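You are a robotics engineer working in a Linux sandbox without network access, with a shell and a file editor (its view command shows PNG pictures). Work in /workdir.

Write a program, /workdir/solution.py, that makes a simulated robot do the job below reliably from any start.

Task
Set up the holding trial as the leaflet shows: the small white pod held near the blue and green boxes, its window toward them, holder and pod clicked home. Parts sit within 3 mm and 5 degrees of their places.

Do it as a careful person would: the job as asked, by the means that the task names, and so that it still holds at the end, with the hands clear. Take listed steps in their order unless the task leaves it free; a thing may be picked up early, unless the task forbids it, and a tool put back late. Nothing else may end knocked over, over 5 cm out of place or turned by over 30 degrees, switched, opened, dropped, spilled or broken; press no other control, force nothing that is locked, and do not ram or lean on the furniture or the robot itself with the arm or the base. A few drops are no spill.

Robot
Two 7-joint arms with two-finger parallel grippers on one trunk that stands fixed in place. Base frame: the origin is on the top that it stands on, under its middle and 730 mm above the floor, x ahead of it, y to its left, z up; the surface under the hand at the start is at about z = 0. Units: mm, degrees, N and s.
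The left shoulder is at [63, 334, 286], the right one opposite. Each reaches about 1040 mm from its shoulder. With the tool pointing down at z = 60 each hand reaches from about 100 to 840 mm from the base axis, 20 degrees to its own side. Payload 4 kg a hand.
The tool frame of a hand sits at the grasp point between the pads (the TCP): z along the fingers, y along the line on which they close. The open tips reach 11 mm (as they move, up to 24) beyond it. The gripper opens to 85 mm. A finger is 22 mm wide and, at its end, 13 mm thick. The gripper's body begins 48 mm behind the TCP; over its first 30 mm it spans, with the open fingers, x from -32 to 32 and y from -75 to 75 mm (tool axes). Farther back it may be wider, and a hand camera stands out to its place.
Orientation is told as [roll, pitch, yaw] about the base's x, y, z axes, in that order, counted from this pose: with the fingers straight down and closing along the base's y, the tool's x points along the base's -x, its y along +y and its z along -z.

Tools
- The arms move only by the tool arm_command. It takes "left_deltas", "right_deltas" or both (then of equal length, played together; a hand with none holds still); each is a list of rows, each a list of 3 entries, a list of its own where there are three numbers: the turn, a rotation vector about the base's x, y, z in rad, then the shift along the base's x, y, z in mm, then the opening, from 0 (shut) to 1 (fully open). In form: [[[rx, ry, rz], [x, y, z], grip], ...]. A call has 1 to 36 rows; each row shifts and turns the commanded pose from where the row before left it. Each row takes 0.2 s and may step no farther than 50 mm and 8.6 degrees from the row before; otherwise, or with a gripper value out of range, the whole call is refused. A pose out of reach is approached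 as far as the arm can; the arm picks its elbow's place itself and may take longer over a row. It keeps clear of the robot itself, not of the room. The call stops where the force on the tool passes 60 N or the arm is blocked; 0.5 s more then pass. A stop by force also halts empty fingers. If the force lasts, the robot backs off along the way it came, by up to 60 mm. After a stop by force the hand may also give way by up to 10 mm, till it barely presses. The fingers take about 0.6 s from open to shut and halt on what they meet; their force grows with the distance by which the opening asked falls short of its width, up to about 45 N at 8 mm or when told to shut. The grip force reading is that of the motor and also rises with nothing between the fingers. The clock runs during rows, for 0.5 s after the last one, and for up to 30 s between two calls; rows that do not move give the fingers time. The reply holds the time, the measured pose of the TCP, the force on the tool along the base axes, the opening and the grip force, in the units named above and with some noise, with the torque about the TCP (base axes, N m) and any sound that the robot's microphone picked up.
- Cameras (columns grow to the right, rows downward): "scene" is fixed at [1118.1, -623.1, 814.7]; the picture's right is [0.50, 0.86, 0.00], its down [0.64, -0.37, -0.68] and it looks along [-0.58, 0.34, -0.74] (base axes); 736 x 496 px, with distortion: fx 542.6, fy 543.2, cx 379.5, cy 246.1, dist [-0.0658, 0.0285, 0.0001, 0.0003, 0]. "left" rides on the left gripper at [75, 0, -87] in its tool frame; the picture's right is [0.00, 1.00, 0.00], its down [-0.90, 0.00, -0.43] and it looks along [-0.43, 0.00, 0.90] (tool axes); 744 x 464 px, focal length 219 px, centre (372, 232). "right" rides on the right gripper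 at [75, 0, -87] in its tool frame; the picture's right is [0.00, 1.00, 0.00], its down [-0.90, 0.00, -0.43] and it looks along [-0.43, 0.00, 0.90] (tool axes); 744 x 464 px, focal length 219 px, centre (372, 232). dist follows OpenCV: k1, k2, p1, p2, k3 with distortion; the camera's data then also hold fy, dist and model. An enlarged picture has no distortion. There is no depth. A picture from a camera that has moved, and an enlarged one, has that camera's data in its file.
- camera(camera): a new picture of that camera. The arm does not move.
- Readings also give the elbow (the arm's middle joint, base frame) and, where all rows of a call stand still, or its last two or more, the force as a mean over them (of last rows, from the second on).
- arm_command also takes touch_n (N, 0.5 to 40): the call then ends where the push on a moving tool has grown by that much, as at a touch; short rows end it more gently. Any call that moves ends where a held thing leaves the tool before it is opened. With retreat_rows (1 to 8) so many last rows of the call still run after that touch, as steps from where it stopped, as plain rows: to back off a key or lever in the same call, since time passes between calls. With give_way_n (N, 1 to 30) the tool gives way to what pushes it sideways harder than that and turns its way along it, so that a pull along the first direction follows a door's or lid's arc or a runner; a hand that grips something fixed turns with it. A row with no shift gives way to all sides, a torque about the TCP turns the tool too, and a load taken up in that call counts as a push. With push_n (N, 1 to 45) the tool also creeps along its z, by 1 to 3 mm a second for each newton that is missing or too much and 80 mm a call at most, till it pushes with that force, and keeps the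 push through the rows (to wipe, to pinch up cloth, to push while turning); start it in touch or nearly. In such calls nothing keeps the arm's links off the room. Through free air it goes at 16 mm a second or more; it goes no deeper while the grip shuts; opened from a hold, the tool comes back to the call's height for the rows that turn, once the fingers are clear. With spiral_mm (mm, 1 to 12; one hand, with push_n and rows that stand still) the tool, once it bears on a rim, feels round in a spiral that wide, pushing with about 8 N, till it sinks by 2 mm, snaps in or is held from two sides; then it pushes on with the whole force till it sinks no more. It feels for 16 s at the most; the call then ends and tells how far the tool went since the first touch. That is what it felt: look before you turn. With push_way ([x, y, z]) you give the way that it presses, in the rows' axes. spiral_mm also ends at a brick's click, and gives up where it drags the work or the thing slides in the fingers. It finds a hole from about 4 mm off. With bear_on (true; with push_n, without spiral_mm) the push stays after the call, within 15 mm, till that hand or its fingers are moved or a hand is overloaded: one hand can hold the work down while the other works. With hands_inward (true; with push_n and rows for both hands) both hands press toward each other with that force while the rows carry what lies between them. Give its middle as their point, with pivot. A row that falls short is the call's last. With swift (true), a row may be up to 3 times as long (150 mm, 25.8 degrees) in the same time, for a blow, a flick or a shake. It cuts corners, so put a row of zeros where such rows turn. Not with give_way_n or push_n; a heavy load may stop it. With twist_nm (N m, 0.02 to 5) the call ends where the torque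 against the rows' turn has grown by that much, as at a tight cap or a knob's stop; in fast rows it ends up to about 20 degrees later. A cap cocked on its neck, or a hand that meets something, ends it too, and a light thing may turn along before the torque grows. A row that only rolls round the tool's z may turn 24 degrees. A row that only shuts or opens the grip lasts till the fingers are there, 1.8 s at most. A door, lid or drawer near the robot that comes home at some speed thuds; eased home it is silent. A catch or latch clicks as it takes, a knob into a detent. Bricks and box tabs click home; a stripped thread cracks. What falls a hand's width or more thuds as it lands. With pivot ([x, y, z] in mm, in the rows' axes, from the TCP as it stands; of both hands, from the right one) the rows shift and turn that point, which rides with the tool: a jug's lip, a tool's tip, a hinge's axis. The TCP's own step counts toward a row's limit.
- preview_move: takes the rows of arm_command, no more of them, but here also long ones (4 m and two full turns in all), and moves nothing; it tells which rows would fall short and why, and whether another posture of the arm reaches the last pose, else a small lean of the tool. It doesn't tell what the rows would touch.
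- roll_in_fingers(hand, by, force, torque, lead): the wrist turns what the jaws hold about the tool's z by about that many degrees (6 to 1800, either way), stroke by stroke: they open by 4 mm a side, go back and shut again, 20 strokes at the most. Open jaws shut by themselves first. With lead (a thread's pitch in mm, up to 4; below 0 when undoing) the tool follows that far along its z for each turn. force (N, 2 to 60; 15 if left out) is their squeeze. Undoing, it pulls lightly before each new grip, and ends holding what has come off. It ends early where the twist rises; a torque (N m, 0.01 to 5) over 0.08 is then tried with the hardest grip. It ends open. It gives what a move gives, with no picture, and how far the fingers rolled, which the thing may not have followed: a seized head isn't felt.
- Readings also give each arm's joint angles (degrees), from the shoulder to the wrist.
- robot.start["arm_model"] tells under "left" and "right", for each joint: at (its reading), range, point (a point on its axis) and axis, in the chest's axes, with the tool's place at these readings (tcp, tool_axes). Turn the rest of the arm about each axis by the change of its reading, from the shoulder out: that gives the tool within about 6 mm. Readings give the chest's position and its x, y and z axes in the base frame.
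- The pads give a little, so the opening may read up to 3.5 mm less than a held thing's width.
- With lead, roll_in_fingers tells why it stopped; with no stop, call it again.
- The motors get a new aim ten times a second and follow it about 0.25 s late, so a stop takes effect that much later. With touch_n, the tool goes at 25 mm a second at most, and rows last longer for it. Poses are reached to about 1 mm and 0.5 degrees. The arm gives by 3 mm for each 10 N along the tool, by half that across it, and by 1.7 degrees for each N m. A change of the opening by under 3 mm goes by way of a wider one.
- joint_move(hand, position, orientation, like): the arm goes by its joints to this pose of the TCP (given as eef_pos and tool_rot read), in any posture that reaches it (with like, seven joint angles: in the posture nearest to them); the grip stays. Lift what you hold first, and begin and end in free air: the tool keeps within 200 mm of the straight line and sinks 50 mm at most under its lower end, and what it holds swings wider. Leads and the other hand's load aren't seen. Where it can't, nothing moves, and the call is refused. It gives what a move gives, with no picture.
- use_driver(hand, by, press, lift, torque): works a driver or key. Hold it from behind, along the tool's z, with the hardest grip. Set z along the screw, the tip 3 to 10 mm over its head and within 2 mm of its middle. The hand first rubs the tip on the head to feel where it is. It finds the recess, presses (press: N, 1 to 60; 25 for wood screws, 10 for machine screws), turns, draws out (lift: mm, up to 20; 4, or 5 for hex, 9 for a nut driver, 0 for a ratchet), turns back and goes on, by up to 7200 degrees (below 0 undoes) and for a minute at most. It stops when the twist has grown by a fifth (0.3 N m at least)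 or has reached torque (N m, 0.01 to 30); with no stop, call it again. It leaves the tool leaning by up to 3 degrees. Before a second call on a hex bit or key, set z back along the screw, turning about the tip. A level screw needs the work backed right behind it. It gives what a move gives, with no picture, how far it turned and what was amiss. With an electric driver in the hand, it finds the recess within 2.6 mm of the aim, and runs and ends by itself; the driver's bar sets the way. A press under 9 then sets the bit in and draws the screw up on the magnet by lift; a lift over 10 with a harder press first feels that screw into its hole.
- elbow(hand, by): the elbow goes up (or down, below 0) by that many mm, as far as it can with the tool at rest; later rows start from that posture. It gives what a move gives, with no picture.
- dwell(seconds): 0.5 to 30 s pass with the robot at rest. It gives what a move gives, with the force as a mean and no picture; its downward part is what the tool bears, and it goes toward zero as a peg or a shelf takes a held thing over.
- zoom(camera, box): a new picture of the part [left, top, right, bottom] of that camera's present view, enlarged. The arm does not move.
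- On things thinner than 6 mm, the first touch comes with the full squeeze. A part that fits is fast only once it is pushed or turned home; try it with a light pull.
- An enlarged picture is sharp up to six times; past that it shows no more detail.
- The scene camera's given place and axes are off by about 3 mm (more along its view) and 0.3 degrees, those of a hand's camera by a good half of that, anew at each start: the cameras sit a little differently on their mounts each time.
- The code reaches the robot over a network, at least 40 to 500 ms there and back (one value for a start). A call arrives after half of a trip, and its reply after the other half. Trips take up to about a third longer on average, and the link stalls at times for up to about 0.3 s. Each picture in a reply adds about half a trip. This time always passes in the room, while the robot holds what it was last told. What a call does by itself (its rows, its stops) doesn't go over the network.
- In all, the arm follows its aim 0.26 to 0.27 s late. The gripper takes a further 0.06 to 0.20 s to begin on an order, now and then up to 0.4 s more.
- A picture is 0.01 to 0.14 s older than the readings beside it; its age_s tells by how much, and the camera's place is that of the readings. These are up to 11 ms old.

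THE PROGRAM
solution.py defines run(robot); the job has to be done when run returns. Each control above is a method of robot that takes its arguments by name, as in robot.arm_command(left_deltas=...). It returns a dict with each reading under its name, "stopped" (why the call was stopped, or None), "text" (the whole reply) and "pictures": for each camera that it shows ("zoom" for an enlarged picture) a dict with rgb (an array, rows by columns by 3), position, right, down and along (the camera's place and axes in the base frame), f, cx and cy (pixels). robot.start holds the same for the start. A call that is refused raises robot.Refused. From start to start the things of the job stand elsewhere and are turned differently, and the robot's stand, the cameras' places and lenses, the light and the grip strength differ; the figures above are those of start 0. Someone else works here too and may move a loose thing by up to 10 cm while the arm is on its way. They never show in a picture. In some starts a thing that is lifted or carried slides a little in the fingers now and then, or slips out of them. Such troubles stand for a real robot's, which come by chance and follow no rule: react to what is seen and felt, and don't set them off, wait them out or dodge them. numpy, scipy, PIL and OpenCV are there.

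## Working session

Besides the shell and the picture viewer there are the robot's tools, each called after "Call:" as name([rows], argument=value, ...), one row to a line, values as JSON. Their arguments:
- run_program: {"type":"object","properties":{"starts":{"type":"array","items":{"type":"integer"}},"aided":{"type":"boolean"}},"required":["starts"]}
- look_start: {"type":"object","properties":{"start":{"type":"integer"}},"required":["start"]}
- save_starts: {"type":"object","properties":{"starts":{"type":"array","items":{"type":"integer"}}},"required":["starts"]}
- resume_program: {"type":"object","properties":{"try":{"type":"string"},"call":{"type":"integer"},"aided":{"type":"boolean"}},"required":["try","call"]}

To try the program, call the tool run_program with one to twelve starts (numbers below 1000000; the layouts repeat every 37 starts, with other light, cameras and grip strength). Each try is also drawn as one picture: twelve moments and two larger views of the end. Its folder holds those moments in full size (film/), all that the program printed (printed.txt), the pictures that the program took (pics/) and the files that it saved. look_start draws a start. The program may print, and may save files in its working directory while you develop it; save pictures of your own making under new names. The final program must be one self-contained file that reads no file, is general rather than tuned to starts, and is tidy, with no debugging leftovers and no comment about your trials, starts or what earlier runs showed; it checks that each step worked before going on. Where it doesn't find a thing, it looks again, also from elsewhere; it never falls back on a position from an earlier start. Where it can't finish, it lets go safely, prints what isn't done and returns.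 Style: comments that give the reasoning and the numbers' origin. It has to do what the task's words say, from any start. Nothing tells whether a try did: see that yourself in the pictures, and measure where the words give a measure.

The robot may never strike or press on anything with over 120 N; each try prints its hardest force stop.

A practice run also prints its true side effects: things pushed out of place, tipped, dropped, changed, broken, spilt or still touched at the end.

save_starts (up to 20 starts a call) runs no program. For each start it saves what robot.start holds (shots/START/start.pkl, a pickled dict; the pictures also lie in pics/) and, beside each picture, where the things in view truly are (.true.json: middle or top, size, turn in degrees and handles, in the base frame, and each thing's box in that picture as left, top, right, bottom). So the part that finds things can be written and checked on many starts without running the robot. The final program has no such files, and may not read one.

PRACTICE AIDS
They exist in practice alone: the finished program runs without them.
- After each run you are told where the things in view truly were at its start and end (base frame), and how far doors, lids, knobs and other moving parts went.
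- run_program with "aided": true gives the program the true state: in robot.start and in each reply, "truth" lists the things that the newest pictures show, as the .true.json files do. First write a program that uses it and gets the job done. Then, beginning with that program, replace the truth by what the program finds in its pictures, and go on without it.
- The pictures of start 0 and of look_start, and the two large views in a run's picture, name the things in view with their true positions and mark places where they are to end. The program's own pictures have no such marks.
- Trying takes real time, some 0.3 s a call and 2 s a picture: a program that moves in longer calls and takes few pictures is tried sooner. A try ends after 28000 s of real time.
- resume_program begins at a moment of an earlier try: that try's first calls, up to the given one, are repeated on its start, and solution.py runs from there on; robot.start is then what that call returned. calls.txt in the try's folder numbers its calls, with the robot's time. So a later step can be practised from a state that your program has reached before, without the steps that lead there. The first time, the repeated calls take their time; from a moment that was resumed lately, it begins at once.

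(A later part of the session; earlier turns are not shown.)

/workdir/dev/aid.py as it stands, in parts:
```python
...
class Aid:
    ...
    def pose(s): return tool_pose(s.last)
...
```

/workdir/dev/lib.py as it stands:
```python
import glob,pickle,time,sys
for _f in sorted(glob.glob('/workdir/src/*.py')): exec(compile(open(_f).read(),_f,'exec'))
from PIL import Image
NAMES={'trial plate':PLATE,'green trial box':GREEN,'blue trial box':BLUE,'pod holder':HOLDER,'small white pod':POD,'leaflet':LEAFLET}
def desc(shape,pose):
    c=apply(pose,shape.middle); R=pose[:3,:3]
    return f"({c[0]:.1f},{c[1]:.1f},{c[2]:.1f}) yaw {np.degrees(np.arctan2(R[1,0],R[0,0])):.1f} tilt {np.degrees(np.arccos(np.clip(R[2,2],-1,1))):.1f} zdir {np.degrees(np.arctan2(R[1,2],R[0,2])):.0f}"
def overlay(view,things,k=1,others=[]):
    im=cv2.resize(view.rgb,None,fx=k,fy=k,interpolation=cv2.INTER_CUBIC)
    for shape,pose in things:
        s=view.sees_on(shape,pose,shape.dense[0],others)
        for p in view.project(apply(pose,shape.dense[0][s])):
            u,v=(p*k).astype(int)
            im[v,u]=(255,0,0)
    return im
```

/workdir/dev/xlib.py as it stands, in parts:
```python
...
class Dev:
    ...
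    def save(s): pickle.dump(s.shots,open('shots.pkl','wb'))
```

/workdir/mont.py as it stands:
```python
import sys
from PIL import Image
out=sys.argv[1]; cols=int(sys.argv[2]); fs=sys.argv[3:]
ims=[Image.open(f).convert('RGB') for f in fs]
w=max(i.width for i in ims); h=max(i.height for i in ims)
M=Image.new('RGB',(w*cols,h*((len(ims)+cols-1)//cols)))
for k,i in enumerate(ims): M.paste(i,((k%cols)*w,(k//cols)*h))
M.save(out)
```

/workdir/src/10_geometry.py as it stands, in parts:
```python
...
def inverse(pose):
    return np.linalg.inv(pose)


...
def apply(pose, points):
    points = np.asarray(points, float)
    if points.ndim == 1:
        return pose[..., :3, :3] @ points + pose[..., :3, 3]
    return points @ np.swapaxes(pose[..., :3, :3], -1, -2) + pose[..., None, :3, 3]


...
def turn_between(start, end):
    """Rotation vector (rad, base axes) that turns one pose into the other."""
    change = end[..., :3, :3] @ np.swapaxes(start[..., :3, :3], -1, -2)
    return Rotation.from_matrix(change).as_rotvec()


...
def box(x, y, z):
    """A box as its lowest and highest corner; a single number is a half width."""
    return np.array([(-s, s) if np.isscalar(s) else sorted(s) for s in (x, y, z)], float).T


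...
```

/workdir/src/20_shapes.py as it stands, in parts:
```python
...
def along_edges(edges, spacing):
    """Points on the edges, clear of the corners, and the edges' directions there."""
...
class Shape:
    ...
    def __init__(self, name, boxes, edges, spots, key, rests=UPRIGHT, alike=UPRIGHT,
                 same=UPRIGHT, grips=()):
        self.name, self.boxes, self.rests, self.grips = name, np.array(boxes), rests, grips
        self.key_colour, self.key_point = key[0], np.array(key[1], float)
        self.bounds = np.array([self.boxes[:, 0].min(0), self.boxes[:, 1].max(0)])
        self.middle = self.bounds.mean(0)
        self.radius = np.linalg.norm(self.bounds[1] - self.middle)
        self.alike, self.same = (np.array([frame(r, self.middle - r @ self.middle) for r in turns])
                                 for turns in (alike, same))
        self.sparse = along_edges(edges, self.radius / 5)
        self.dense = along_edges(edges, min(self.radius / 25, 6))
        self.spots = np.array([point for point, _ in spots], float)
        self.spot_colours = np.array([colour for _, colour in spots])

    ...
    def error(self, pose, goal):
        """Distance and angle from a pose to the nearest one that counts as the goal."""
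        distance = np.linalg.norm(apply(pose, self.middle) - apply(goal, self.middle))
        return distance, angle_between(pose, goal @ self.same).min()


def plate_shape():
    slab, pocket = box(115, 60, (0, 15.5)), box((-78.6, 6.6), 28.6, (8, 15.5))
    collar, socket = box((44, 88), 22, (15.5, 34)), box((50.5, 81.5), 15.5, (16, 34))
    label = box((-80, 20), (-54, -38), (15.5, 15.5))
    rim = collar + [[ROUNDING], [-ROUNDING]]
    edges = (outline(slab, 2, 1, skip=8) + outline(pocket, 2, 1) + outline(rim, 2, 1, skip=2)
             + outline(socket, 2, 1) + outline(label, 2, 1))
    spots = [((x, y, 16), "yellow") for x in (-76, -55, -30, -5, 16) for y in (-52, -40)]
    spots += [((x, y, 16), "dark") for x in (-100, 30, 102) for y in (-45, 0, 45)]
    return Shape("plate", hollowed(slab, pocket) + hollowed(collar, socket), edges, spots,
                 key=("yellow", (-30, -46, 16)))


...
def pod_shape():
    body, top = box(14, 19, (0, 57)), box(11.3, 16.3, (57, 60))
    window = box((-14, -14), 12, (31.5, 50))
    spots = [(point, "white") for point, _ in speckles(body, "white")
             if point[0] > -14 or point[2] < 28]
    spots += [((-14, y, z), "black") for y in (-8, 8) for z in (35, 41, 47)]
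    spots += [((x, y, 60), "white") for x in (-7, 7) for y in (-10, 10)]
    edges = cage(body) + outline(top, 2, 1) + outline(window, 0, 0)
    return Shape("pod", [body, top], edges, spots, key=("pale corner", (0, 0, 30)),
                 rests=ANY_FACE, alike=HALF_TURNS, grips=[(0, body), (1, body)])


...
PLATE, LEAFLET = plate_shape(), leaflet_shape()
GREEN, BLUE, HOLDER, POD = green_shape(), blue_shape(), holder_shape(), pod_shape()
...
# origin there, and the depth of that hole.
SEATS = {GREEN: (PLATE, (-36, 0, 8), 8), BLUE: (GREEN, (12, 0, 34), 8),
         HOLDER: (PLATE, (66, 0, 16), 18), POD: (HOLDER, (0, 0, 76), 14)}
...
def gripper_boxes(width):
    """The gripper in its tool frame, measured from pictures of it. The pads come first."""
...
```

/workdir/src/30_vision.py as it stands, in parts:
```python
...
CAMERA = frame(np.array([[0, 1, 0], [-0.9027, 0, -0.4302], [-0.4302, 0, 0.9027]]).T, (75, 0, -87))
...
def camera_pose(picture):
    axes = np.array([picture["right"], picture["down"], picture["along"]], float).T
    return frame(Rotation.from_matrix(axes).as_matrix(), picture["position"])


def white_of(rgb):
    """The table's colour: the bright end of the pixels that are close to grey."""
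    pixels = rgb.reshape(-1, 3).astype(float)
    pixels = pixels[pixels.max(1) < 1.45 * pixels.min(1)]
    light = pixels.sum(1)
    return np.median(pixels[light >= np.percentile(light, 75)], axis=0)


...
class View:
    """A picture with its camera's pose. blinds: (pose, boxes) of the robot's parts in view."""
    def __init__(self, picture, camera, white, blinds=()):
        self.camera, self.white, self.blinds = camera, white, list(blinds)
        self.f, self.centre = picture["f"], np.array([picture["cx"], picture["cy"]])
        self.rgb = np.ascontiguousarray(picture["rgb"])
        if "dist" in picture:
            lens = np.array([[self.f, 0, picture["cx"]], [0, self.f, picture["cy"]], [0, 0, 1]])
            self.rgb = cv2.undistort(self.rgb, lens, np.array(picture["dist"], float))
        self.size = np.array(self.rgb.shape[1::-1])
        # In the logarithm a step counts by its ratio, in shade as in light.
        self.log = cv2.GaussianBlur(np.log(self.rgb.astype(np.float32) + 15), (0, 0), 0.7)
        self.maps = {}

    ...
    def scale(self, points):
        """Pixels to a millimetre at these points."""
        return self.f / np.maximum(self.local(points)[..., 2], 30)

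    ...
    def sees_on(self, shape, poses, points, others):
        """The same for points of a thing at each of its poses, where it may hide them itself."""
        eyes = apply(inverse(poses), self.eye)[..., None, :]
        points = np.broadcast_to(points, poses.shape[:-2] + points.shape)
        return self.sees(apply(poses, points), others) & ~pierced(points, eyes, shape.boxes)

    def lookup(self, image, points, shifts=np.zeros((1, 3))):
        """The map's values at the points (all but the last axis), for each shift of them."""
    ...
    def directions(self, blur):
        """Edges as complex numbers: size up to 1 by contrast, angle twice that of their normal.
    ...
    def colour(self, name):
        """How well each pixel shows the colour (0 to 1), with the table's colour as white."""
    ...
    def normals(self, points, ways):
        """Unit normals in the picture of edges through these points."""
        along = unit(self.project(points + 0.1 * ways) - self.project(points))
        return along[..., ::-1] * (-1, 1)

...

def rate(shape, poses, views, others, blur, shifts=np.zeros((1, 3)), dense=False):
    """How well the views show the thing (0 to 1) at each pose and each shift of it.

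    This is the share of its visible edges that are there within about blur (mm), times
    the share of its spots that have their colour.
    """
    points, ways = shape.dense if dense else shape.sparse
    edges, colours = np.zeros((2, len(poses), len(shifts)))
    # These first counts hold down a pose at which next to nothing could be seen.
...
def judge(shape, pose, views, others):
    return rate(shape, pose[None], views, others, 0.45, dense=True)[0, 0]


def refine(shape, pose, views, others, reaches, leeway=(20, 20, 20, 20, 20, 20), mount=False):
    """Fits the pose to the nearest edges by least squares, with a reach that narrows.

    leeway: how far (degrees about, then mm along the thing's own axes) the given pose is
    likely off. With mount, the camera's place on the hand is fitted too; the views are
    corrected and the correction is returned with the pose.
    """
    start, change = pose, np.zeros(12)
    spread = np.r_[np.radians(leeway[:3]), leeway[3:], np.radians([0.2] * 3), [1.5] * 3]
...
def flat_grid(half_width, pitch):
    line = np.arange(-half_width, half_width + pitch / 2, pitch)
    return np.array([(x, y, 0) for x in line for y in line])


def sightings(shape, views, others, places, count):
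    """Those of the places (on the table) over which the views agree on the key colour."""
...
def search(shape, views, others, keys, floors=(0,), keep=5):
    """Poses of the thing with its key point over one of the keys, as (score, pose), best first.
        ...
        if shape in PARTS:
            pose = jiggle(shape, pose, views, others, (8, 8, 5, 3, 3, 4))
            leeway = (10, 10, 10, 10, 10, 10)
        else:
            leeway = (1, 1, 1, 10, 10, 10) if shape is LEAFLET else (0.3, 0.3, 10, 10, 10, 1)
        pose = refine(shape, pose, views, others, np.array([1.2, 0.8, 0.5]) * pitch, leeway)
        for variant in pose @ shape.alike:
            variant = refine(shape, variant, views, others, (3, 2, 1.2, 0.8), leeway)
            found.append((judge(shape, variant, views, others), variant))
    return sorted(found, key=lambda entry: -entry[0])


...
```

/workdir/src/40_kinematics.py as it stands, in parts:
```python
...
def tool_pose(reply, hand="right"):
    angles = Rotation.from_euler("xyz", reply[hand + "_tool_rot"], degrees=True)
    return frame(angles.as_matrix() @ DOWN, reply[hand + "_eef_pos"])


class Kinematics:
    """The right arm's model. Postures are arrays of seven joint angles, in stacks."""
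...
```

View /tmp/m.png

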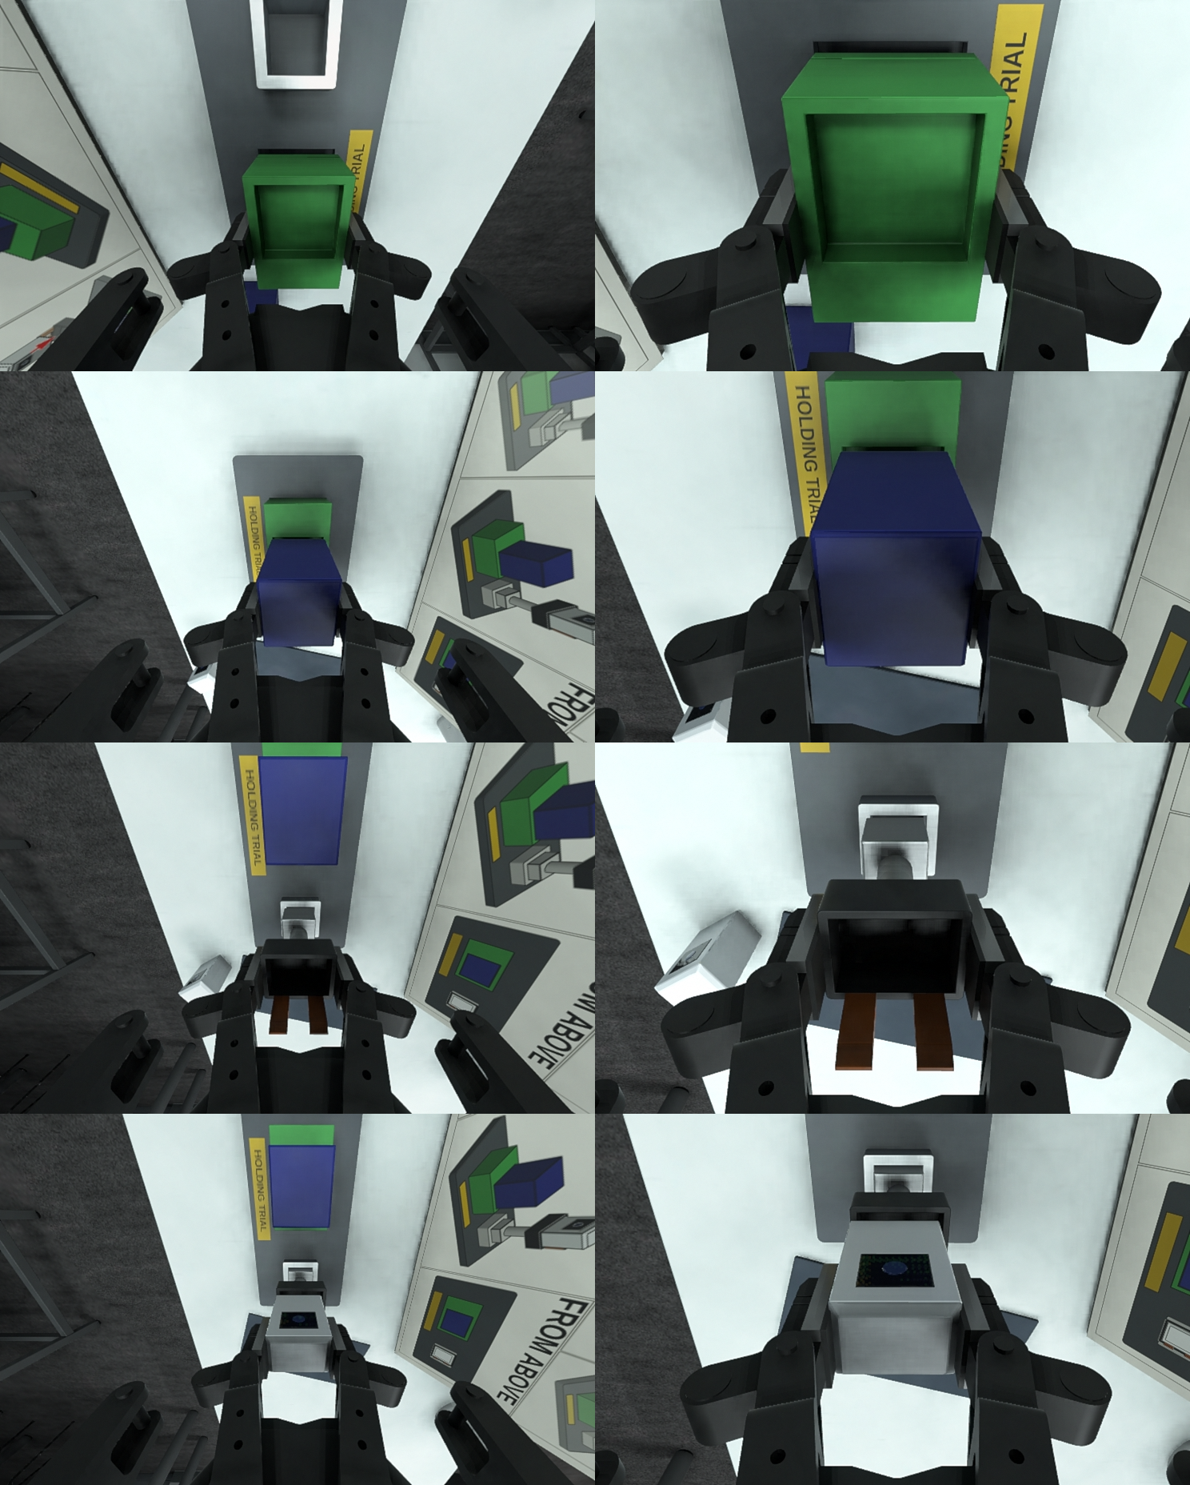

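```bash
cd /workdir && python3 - <<'E'
p='src/30_vision.py'; s=open(p).read()
a=s.index('def rate('); b=s.index('def refine(')
s=s[:a]+'''def tally(shape, poses, views, others, blur, shifts=np.zeros((1, 3)), dense=False):
    """Counts what the views show of the thing at each pose and each shift of it.

    Returns how many edge points are there within about blur (mm), how many should be,
    and the same two counts for the spots' colours.
    """
    points, ways = shape.dense if dense else shape.sparse
    edges, colours = np.zeros((2, len(poses), len(shifts)))
    edges_due, colours_due = np.zeros((2, len(poses), 1))
    placed, spots = apply(poses, points), apply(poses, shape.spots)
    placed_ways = ways @ np.swapaxes(poses[:, :3, :3], 1, 2)
    for view in views:
        seen = view.sees_on(shape, poses, points, others)
        if not seen.any():
            continue
        field = view.directions(blur * np.median(view.scale(placed[seen])))
        normal = view.normals(placed[seen], placed_ways[seen]) @ (1, -1j)
        found = view.lookup(field, placed[seen], shifts)
        found = (found * (normal[:, None] ** 2).astype(np.complex64)).real
        ends = np.cumsum(seen.sum(1))
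        sums = np.vstack([np.zeros(len(shifts)), np.cumsum(np.maximum(found, -0.2), axis=0)])
        edges += sums[ends] - sums[ends - seen.sum(1)]
        edges_due += seen.sum(1, keepdims=True)
        seen = view.sees_on(shape, poses, shape.spots, others)
        colours_due += seen.sum(1, keepdims=True)
        for name in set(shape.spot_colours):
            own = shape.spot_colours == name
            found = view.lookup(view.colour(name), spots[:, own], shifts)
            colours += (found * seen[:, own, None]).sum(1)
    return edges, edges_due, colours, colours_due


def match(counts, points):
    """The share of the edges times the share of the colours that are there, from 0 to 1."""
    edges, edges_due, colours, colours_due = counts
    # The added terms hold down a pose at which next to nothing could be seen.
    return edges / (edges_due + 0.06 * len(points)) * (colours + 0.25) / (colours_due + 0.5)


def rate(shape, poses, views, others, blur, shifts):
    return match(tally(shape, poses, views, others, blur, shifts), shape.sparse[0])


class Fit:
    """A pose of a thing, and how well the views bear it out.

    match says whether the thing is there. evidence chooses between poses that look alike:
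    each mm of edge counts for the pose if it is there and against it if not, a spot as 10 mm.
    """

    def __init__(self, shape, pose, views, others):
        counts = [count.item() for count in tally(shape, pose[None], views, others, 0.4, dense=True)]
        edges, edges_due, colours, colours_due = counts
        self.pose, self.match = pose, match(counts, shape.dense[0])
        self.in_view = edges_due / len(shape.dense[0])
        self.evidence = (edges - 0.3 * edges_due) * shape.spacing + (colours - 0.8 * colours_due) * 10


'''+s[b:]
s=s.replace("found.append((judge(shape, variant, views, others), variant))\n    return sorted(found, key=lambda entry: -entry[0])","found.append(Fit(shape, variant, views, others))\n    return sorted(found, key=lambda fit: -fit.evidence)")
s=s.replace('''        if "dist" in picture:
            lens = np.array([[self.f, 0, picture["cx"]], [0, self.f, picture["cy"]], [0, 0, 1]])
            self.rgb = cv2.undistort(self.rgb, lens, np.array(picture["dist"], float))
''','')
open(p,'w').write(s)
p='src/20_shapes.py'; s=open(p).read()
s=s.replace("""        self.dense = along_edges(edges, min(self.radius / 25, 6))
""","""        self.spacing = min(self.radius / 25, 6)
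        self.dense = along_edges(edges, self.spacing)
""")
s=s.replace("box((-78.6, 6.6), 28.6, (8, 15.5))","box((-78.6, 6.6), 28.6, (9, 15.5))")
s=s.replace("GREEN: (PLATE, (-36, 0, 8), 8)","GREEN: (PLATE, (-36, 0, 9), 6.5)")
s=s.replace("""    spots += [((-14, y, z), "black") for y in (-8, 8) for z in (35, 41, 47)]
""","""    for y, z in itertools.product((-8, 8), (35, 41, 47)):
        # Where the window would be if the pod were turned, it is white.
        spots += [((-14, y, z), "black"), ((14, y, z), "white"), ((14, y, 60 - z), "white")]
""")
open(p,'w').write(s)
E
cat > dev/v1.py <<'E'
exec(open('/workdir/dev/lib.py').read())
def load(s,run='009'):
    d=pickle.load(open(f'/workdir/runs/{run}_start{s}/survey.pkl','rb'))
    st=d['start']; mount=inverse(tool_pose(st))@camera_pose(st['pictures']['right'])
    views=[View(p,p['tool']@mount,white_of(p['rgb']),[(p['tool'],gripper_boxes(85)[:-2])]) for p in d['shots'] if p['name']!='scene']
    return d,views
def leafkeys(views,others,places):
    return sightings(LEAFLET,views,others,places,4)
if __name__=='__main__':
  for s in map(int,sys.argv[1:]):
    d,views=load(s)
    places=flat_grid(720,8)+(400,-300,0)
    others=[]; got=[]
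    tr={NAMES[n]:t for n,t in d['truth'].items() if n in NAMES}
    print('== start',s)
    for shape in (PLATE,LEAFLET,GREEN,BLUE,HOLDER,POD):
        t0=time.time()
        keys=sightings(shape,views,others,places,4 if shape is not POD else 6)
        t=tr.get(shape)
        c=t and np.array(t['centre'])
        if not keys: print(shape.name,'NO KEYS',t); continue
        res=search(shape,views,others,keys)
        b=res[0]; far=[f for f in res if shape.error(f.pose,b.pose)[0]>25]
        print(f"{shape.name[:6]:6s} T {t and (t['centre'],t['yaw'],t['tilt'])} | m {b.match:.2f} e {b.evidence:.0f} v {b.in_view:.1f} {desc(shape,b.pose)} | next e {res[1].evidence:.0f} | else", far and f'm {far[0].match:.2f} e {far[0].evidence:.0f}',f'{time.time()-t0:.0f}s')
        got.append((shape,b.pose))
        if b.match>0.3: others.append((b.pose,shape.boxes))
    Image.fromarray(np.vstack([overlay(v,got,2) for v in views[:2]])).save(f'/tmp/o{s}.png')
E
(python3 dev/v1.py 0 1 2 5 8 9 > /tmp/a.txt 2>&1 &) ; OMP_NUM_THREADS=1 python3 dev/v1.py 13 14 26 28 30 33 > /tmp/b.txt 2>&1; sleep 15; cat /tmp/a.txt /tmp/b.txt | sed 's/\.0,/,/g; s/\.0\]/]/g'
```

```text
== start 0
plate  T ([590, -357, 17], 135, 0) | m 0.90 e 2899 v 3.0 (593.2,-358.3,15.0) yaw 134.8 tilt 0.2 zdir 138 | next e 16 | else m 0.11 e -33 1s
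leafle T ([345, -588, 133], 136, 0) | m 0.57 e 1278 v 1.2 (362.5,-579.7,132.5) yaw 135.6 tilt 59.0 zdir 45 | next e 330 | else m 0.10 e -426 1s
green  T ([679, -628, 21], -26, 0) | m 0.84 e 1598 v 2.2 (682.1,-632.1,17.3) yaw -25.4 tilt 0.9 zdir 111 | next e 1597 | else m 0.40 e 331 5s
blue b T ([534, -555, 31], -162, 0) | m 0.64 e 668 v 1.8 (536.1,-557.5,27.4) yaw -162.8 tilt 1.1 zdir 95 | next e 415 | else [] 2s
holder T ([298, -176, 17], 91, 88) | m 0.46 e 495 v 1.3 (300.2,-175.1,14.1) yaw 162.8 tilt 89.2 zdir 90 | next e 489 | else [] 3s
pod    T ([516, -119, 14], -149, 90) | m 0.62 e 633 v 2.2 (520.8,-118.6,9.9) yaw 11.9 tilt 88.4 zdir 30 | next e 403 | else m 0.45 e 64 4s
== start 1
plate  T ([590, -357, 17], 135, 0) | m 0.83 e 2635 v 3.0 (593.2,-355.2,19.4) yaw 134.8 tilt 0.2 zdir 178 | next e 1068 | else m 0.12 e -419 1s
leafle T ([365, -561, 133], 133, 0) | m 0.62 e 1650 v 1.3 (382.9,-545.9,133.6) yaw 132.8 tilt 60.1 zdir 43 | next e 285 | else m 0.18 e 285 1s
green  T ([754, -468, 21], 95, 0) | m 0.73 e 1391 v 2.2 (759,-468.5,17.7) yaw 95.3 tilt 1.1 zdir 45 | next e 1385 | else [] 5s
blue b T ([610, -588, 31], 168, 0) | m 0.79 e 778 v 2.1 (613.1,-588.1,29.2) yaw 167.2 tilt 0.8 zdir 44 | next e 501 | else [] 3s
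holder T ([333, -202, 58], 170, 7) | m 0.47 e 576 v 1.4 (334.3,-198.3,55.6) yaw 169.1 tilt 7.5 zdir -140 | next e 563 | else [] 4s
pod    T ([522, -124, 34], 150, 0) | m 0.52 e 665 v 2.2 (525.2,-120,33.3) yaw 154.2 tilt 1.8 zdir -43 | next e 613 | else m 0.29 e 109 5s
== start 2
plate  T ([626, -393, 17], 135, 0) | m 0.87 e 2823 v 3.0 (625.8,-394,17.5) yaw 135.1 tilt 0.1 zdir 12 | next e 846 | else m 0.29 e 846 1s
leafle T ([342, -562, 133], 135, 0) | m 0.60 e 1362 v 1.2 (356.1,-551.4,134.0) yaw 135.0 tilt 59.6 zdir 45 | next e -116 | else m 0.13 e -116 1s
green  T ([842, -545, 21], 27, 0) | m 0.72 e 1232 v 2.0 (841,-544.1,25.6) yaw 29.2 tilt 2.2 zdir 180 | next e 1227 | else [] 4s
blue b T ([604, -674, 31], -153, 0) | m 0.68 e 839 v 2.2 (604.3,-675.2,33.9) yaw 24.4 tilt 2.3 zdir 45 | next e 839 | else [] 4s
holder T ([443, -444, 57], 107, 0) | m 0.28 e 255 v 1.2 (441.8,-445.6,57.3) yaw 102.1 tilt 2.2 zdir -130 | next e 165 | else m 0.06 e -152 4s
pod    T ([631, -222, 30], 128, 0) | m 0.60 e 645 v 2.2 (629.6,-222.8,30.9) yaw 129.2 tilt 1.1 zdir -34 | next e 530 | else m 0.42 e 184 6s
== start 5
plate  T ([590, -357, 17], 135, 0) | m 0.90 e 2890 v 3.0 (588.4,-358.5,16.8) yaw 135.0 tilt 0.2 zdir 32 | next e 626 | else m 0.26 e 626 1s
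leafle T ([291, -516, 133], 137, 0) | m 0.58 e 1045 v 0.9 (302.2,-505.2,132.1) yaw 137.1 tilt 59.3 zdir 47 | next e -76 | else m 0.14 e -76 1s
green  T ([768, -532, 21], -43, 0) | m 0.77 e 1400 v 2.1 (765.8,-531.9,19.6) yaw -42.7 tilt 1.7 zdir -54 | next e 969 | else m 0.40 e 337 6s
blue b T ([607, -647, 31], 93, 0) | m 0.73 e 847 v 2.2 (604.2,-647.4,31.0) yaw -87.3 tilt 0.7 zdir 141 | next e 614 | else [] 3s
holder T ([315, -197, 61], 43, 0) | m 0.42 e 478 v 1.3 (314.6,-198.2,60.5) yaw 42.8 tilt 0.3 zdir 92 | next e 383 | else m 0.20 e -27 5s
pod    T ([337, -96, 14], -59, 90) | m 0.43 e 80 v 0.4 (434.8,-547.9,8.4) yaw -46.7 tilt 87.6 zdir 137 | next e 77 | else m 0.44 e 62 6s
== start 8
plate  T ([520, -286, 17], 135, 0) | m 0.91 e 2706 v 2.8 (519.8,-286.5,13.7) yaw 135.1 tilt 0.2 zdir 50 | next e 650 | else m 0.29 e 650 1s
leafle T ([398, -565, 133], 131, 0) | m 0.70 e 2290 v 1.5 (412.4,-550.9,129.9) yaw 131.2 tilt 59.8 zdir 42 | next e -93 | else m 0.11 e -253 1s
green  T ([725, -384, 21], 96, 0) | m 0.79 e 1514 v 2.2 (725.4,-383,17.4) yaw 96.3 tilt 0.8 zdir 167 | next e 1509 | else [] 6s
blue b T ([682, -555, 31], 26, 0) | m 0.76 e 896 v 2.2 (683.2,-555.4,27.1) yaw 26.5 tilt 0.9 zdir -163 | next e 507 | else [] 3s
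holder T ([397, -166, 57], -121, 0) | m 0.30 e 273 v 1.2 (397.5,-166.8,54.0) yaw -123.3 tilt 0.5 zdir -121 | next e 244 | else m 0.17 e 54 4s
pod    T ([389, -44, 32], -33, 7) | m 0.47 e 303 v 1.5 (389.4,-45.1,29.1) yaw -32.5 tilt 6.6 zdir 63 | next e 258 | else m 0.36 e 148 5s
== start 9
plate  T ([215, -320, 17], 90, 0) | m 0.70 e 674 v 0.8 (214.8,-321.4,17.1) yaw 89.7 tilt 0.0 zdir -78 | next e 252 | else m 0.27 e 252 1s
leafle T None | m 0.08 e -412 v 0.9 (309.2,-497.4,134.6) yaw 179.5 tilt 60.7 zdir 88 | next e -538 | else m 0.06 e -538 2s
green  T ([323, -515, 21], 105, 0) | m 0.59 e 458 v 0.9 (321.3,-517.1,21.4) yaw 103.6 tilt 5.5 zdir -69 | next e 393 | else m 0.60 e 311 3s
blue b T ([202, -537, 31], 73, 0) | m 0.69 e 298 v 0.7 (197.6,-538.3,26.1) yaw 72.9 tilt 0.1 zdir -85 | next e 220 | else m 0.60 e 198 1s
holder NO KEYS {'name': 'pod holder', 'centre': [85, -191, 57], 'size': [36, 45, 113], 'yaw': -68, 'tilt': 0, 'foot_top_z': [0, 113]}
pod    T ([350, -171, 30], 122, 0) | m 0.50 e 294 v 1.2 (374.8,-777.3,-9.4) yaw -76.2 tilt 93.5 zdir -4 | next e 286 | else m 0.36 e 155 4s
== start 13
plate  T ([520, -286, 17], 135, 0) | m 0.91 e 2667 v 2.8 (521.2,-285.1,16.1) yaw 135.4 tilt 0.2 zdir -56 | next e 597 | else m 0.15 e -283 2s
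leafle T ([362, -587, 133], 134, 0) | m 0.61 e 1565 v 1.3 (378.9,-570.2,132.6) yaw 134.2 tilt 60.7 zdir 44 | next e -260 | else m 0.10 e -325 2s
green  T ([782, -539, 21], -65, 0) | m 0.76 e 1448 v 2.2 (784.7,-537.8,21.2) yaw -63.6 tilt 0.9 zdir 147 | next e 1004 | else m 0.39 e 386 5s
blue b T ([623, -600, 31], 67, 0) | m 0.71 e 790 v 2.2 (627.6,-600.4,27.9) yaw 67.3 tilt 1.3 zdir 133 | next e 511 | else [] 2s
holder T ([272, -333, 17], 118, 88) | m 0.50 e 479 v 1.4 (272.8,-332.3,14.5) yaw 100.6 tilt 87.8 zdir -63 | next e 238 | else m 0.13 e 15 4s
pod    T ([268, -174, 34], 132, 0) | m 0.45 e 226 v 1.2 (279.2,-324.9,9.4) yaw 28.2 tilt 21.8 zdir 18 | next e 180 | else m 0.38 e 100 4s
== start 14
plate  T ([520, -286, 17], 135, 0) | m 0.73 e 2225 v 2.8 (521.8,-290.7,16.8) yaw 135.2 tilt 0.0 zdir -55 | next e 71 | else m 0.15 e 71 1s
leafle T ([296, -530, 133], 132, 0) | m 0.53 e 890 v 0.9 (305,-520.5,132.6) yaw 132.1 tilt 58.2 zdir 42 | next e -7 | else m 0.16 e -71 1s
green  T ([686, -430, 21], 166, 0) | m 0.68 e 1334 v 2.2 (685.2,-431.5,22.9) yaw 165.4 tilt 1.5 zdir 25 | next e 1033 | else [] 5s
blue b T ([558, -506, 31], 94, 0) | m 0.66 e 738 v 2.0 (557.5,-507,32.9) yaw -84.6 tilt 1.3 zdir -159 | next e 507 | else [] 2s
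holder NO KEYS {'name': 'pod holder', 'centre': [186, -262, 57], 'size': [36, 45, 113], 'yaw': -62, 'tilt': 0, 'foot_top_z': [0, 113]}
pod    T ([587, -145, 30], 125, 0) | m 0.53 e 506 v 2.1 (584.9,-142.7,35.5) yaw 130.7 tilt 9.1 zdir -89 | next e 425 | else m 0.45 e 83 4s
== start 26
plate  T ([449, -216, 17], 135, 0) | m 0.86 e 2148 v 2.3 (444.8,-215,22.5) yaw 135.2 tilt 0.4 zdir 178 | next e 98 | else m 0.11 e 47 1s
leafle T ([324, -517, 133], 136, 0) | m 0.50 e 933 v 1.1 (334.4,-503.2,133.6) yaw 133.2 tilt 60.9 zdir 42 | next e -40 | else m 0.17 e -40 1s
green  T ([705, -369, 21], 51, 0) | m 0.70 e 1474 v 2.2 (700.5,-367.6,27.3) yaw 50.7 tilt 1.2 zdir 131 | next e 1058 | else m 0.32 e 381 5s
blue b T ([559, -498, 31], -54, 0) | m 0.58 e 764 v 2.1 (554.5,-495.3,36.6) yaw -56.2 tilt 2.0 zdir 55 | next e 476 | else [] 2s
holder NO KEYS {'name': 'pod holder', 'centre': [182, -181, 57], 'size': [36, 45, 113], 'yaw': 171, 'tilt': 0, 'foot_top_z': [0, 113]}
pod    T ([281, -17, 34], -90, 0) | m 0.40 e 157 v 0.8 (506.6,-584.3,4.9) yaw 55.9 tilt 90.3 zdir -34 | next e 120 | else m 0.49 e 106 5s
== start 28
plate  T ([661, -428, 17], 135, 0) | m 0.86 e 2736 v 3.0 (657,-423.6,17.2) yaw 134.9 tilt 0.2 zdir 174 | next e 27 | else m 0.06 e -51 1s
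leafle T ([360, -568, 133], 140, 0) | m 0.59 e 1412 v 1.2 (371.5,-548.9,132.1) yaw 139.9 tilt 60.2 zdir 50 | next e 194 | else m 0.11 e -150 2s
green  T ([866, -494, 21], 65, 0) | m 0.68 e 1308 v 2.1 (866.1,-492.3,15.7) yaw 66.0 tilt 2.1 zdir -152 | next e 1239 | else [] 4s
blue b T ([697, -626, 31], 60, 0) | m 0.77 e 864 v 2.2 (695.8,-624.5,26.0) yaw 58.5 tilt 0.9 zdir 144 | next e 864 | else [] 3s
holder T ([496, -367, 17], 119, 88) | m 0.48 e 685 v 1.7 (494.5,-365.9,13.8) yaw 70.3 tilt 87.7 zdir -61 | next e 665 | else [] 5s
pod    T ([519, -193, 34], 4, 0) | m 0.63 e 667 v 2.1 (516.8,-191.4,33.7) yaw -176.9 tilt 0.7 zdir -31 | next e 632 | else m 0.43 e 195 6s
== start 30
plate  T ([590, -357, 17], 135, 0) | m 0.86 e 2777 v 3.0 (592.4,-359.6,16.1) yaw 134.8 tilt 0.3 zdir 136 | next e 764 | else m 0.28 e 764 2s
leafle T ([363, -543, 133], 136, 0) | m 0.64 e 1720 v 1.3 (375.4,-532.3,132.2) yaw 134.7 tilt 59.5 zdir 44 | next e 42 | else m 0.17 e 42 1s
green  T ([784, -489, 21], -167, 0) | m 0.83 e 1579 v 2.2 (786.2,-490.8,21.2) yaw -167.3 tilt 0.5 zdir 125 | next e 1178 | else m 0.29 e 264 5s
blue b T ([652, -545, 31], 97, 0) | m 0.78 e 915 v 2.2 (653.9,-547.6,31.1) yaw -82.9 tilt 0.5 zdir 145 | next e 638 | else [] 2s
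holder T ([461, -399, 57], 70, 0) | m 0.38 e 406 v 1.2 (461.7,-400.9,56.8) yaw 69.5 tilt 1.3 zdir -85 | next e 249 | else m 0.18 e -14 5s
pod    T ([472, -278, 23], -45, 76) | m 0.52 e 450 v 1.6 (471.5,-277.2,15.4) yaw 13.5 tilt 90.0 zdir -78 | next e 369 | else m 0.39 e 163 6s
== start 33
plate  T ([520, -286, 17], 135, 0) | m 0.80 e 2539 v 2.8 (520.1,-284.3,14.2) yaw 135.3 tilt 0.1 zdir 114 | next e 645 | else m 0.28 e 645 1s
leafle T ([357, -539, 133], 134, 0) | m 0.59 e 1572 v 1.4 (371,-525,128.0) yaw 133.7 tilt 59.2 zdir 43 | next e 252 | else m 0.18 e 252 1s
green  T ([710, -387, 21], 116, 0) | m 0.76 e 1428 v 2.2 (711.3,-384,15.8) yaw 117.5 tilt 0.3 zdir 87 | next e 1387 | else m 0.37 e 446 6s
blue b T ([792, -542, 31], -31, 0) | m 0.74 e 844 v 2.2 (794.2,-539.4,26.8) yaw 148.1 tilt 2.2 zdir 131 | next e 641 | else [] 3s
holder T ([383, -217, 27], -37, 78) | m 0.40 e 303 v 1.1 (383.7,-214.1,20.8) yaw -37.0 tilt 77.8 zdir -12 | next e 285 | else [] 3s
pod    T ([411, -106, 33], 50, 9) | m 0.31 e 134 v 1.3 (480.3,-238,15.3) yaw 148.5 tilt 85.9 zdir 137 | next e 102 | else m 0.38 e 99 5s
```

```bash
cd /workdir && python3 mont.py /tmp/m.png 2 runs/009_start9/pics/005_right.png runs/009_start9/pics/009_right.png runs/009_start9/pics/012_right.png runs/009_start9/pics/013_scene.png; python3 - <<'E'
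import pickle,numpy as np
exec(open('/workdir/dev/lib.py').read())
L=[];R=[];M=[]
for s in range(37):
    if s==24: continue
    st=pickle.load(open(f'/workdir/shots/{s}/start.pkl','rb'))
    L.append(st['left_eef_pos']+st['left_tool_rot']); R.append(st['right_eef_pos']+st['right_tool_rot'])
    m=inverse(tool_pose(st))@camera_pose(st['pictures']['right']); M.append(np.r_[m[:3,3],np.degrees(turn_between(m,CAMERA)),st['pictures']['right']['f'],Kinematics(st).base[:2]])
for A in (L,R,M): print(np.round(np.min(A,0),2),np.round(np.max(A,0),2))
E
```

```text
[ 3.691e+02 -9.780e+01  2.396e+02 -1.000e-01 -1.000e-01 -1.000e-01] [ 5.434e+02 -1.600e+00  3.457e+02  0.000e+00  0.000e+00  1.000e-01]
[ 2.972e+02 -6.333e+02  2.406e+02 -1.000e-01 -1.000e-01 -1.000e-01] [ 511.9 -434.6  349.4    0.     0.     0. ]
[ 7.3800e+01 -1.2000e+00 -8.7200e+01 -8.0000e-02 -1.0000e-01 -1.1000e-01
  2.1940e+02  5.9730e+01 -3.3021e+02] [ 7.640e+01  1.300e+00 -8.660e+01  8.000e-02  1.100e-01  1.000e-01
  2.194e+02  6.013e+01 -3.299e+02]
```

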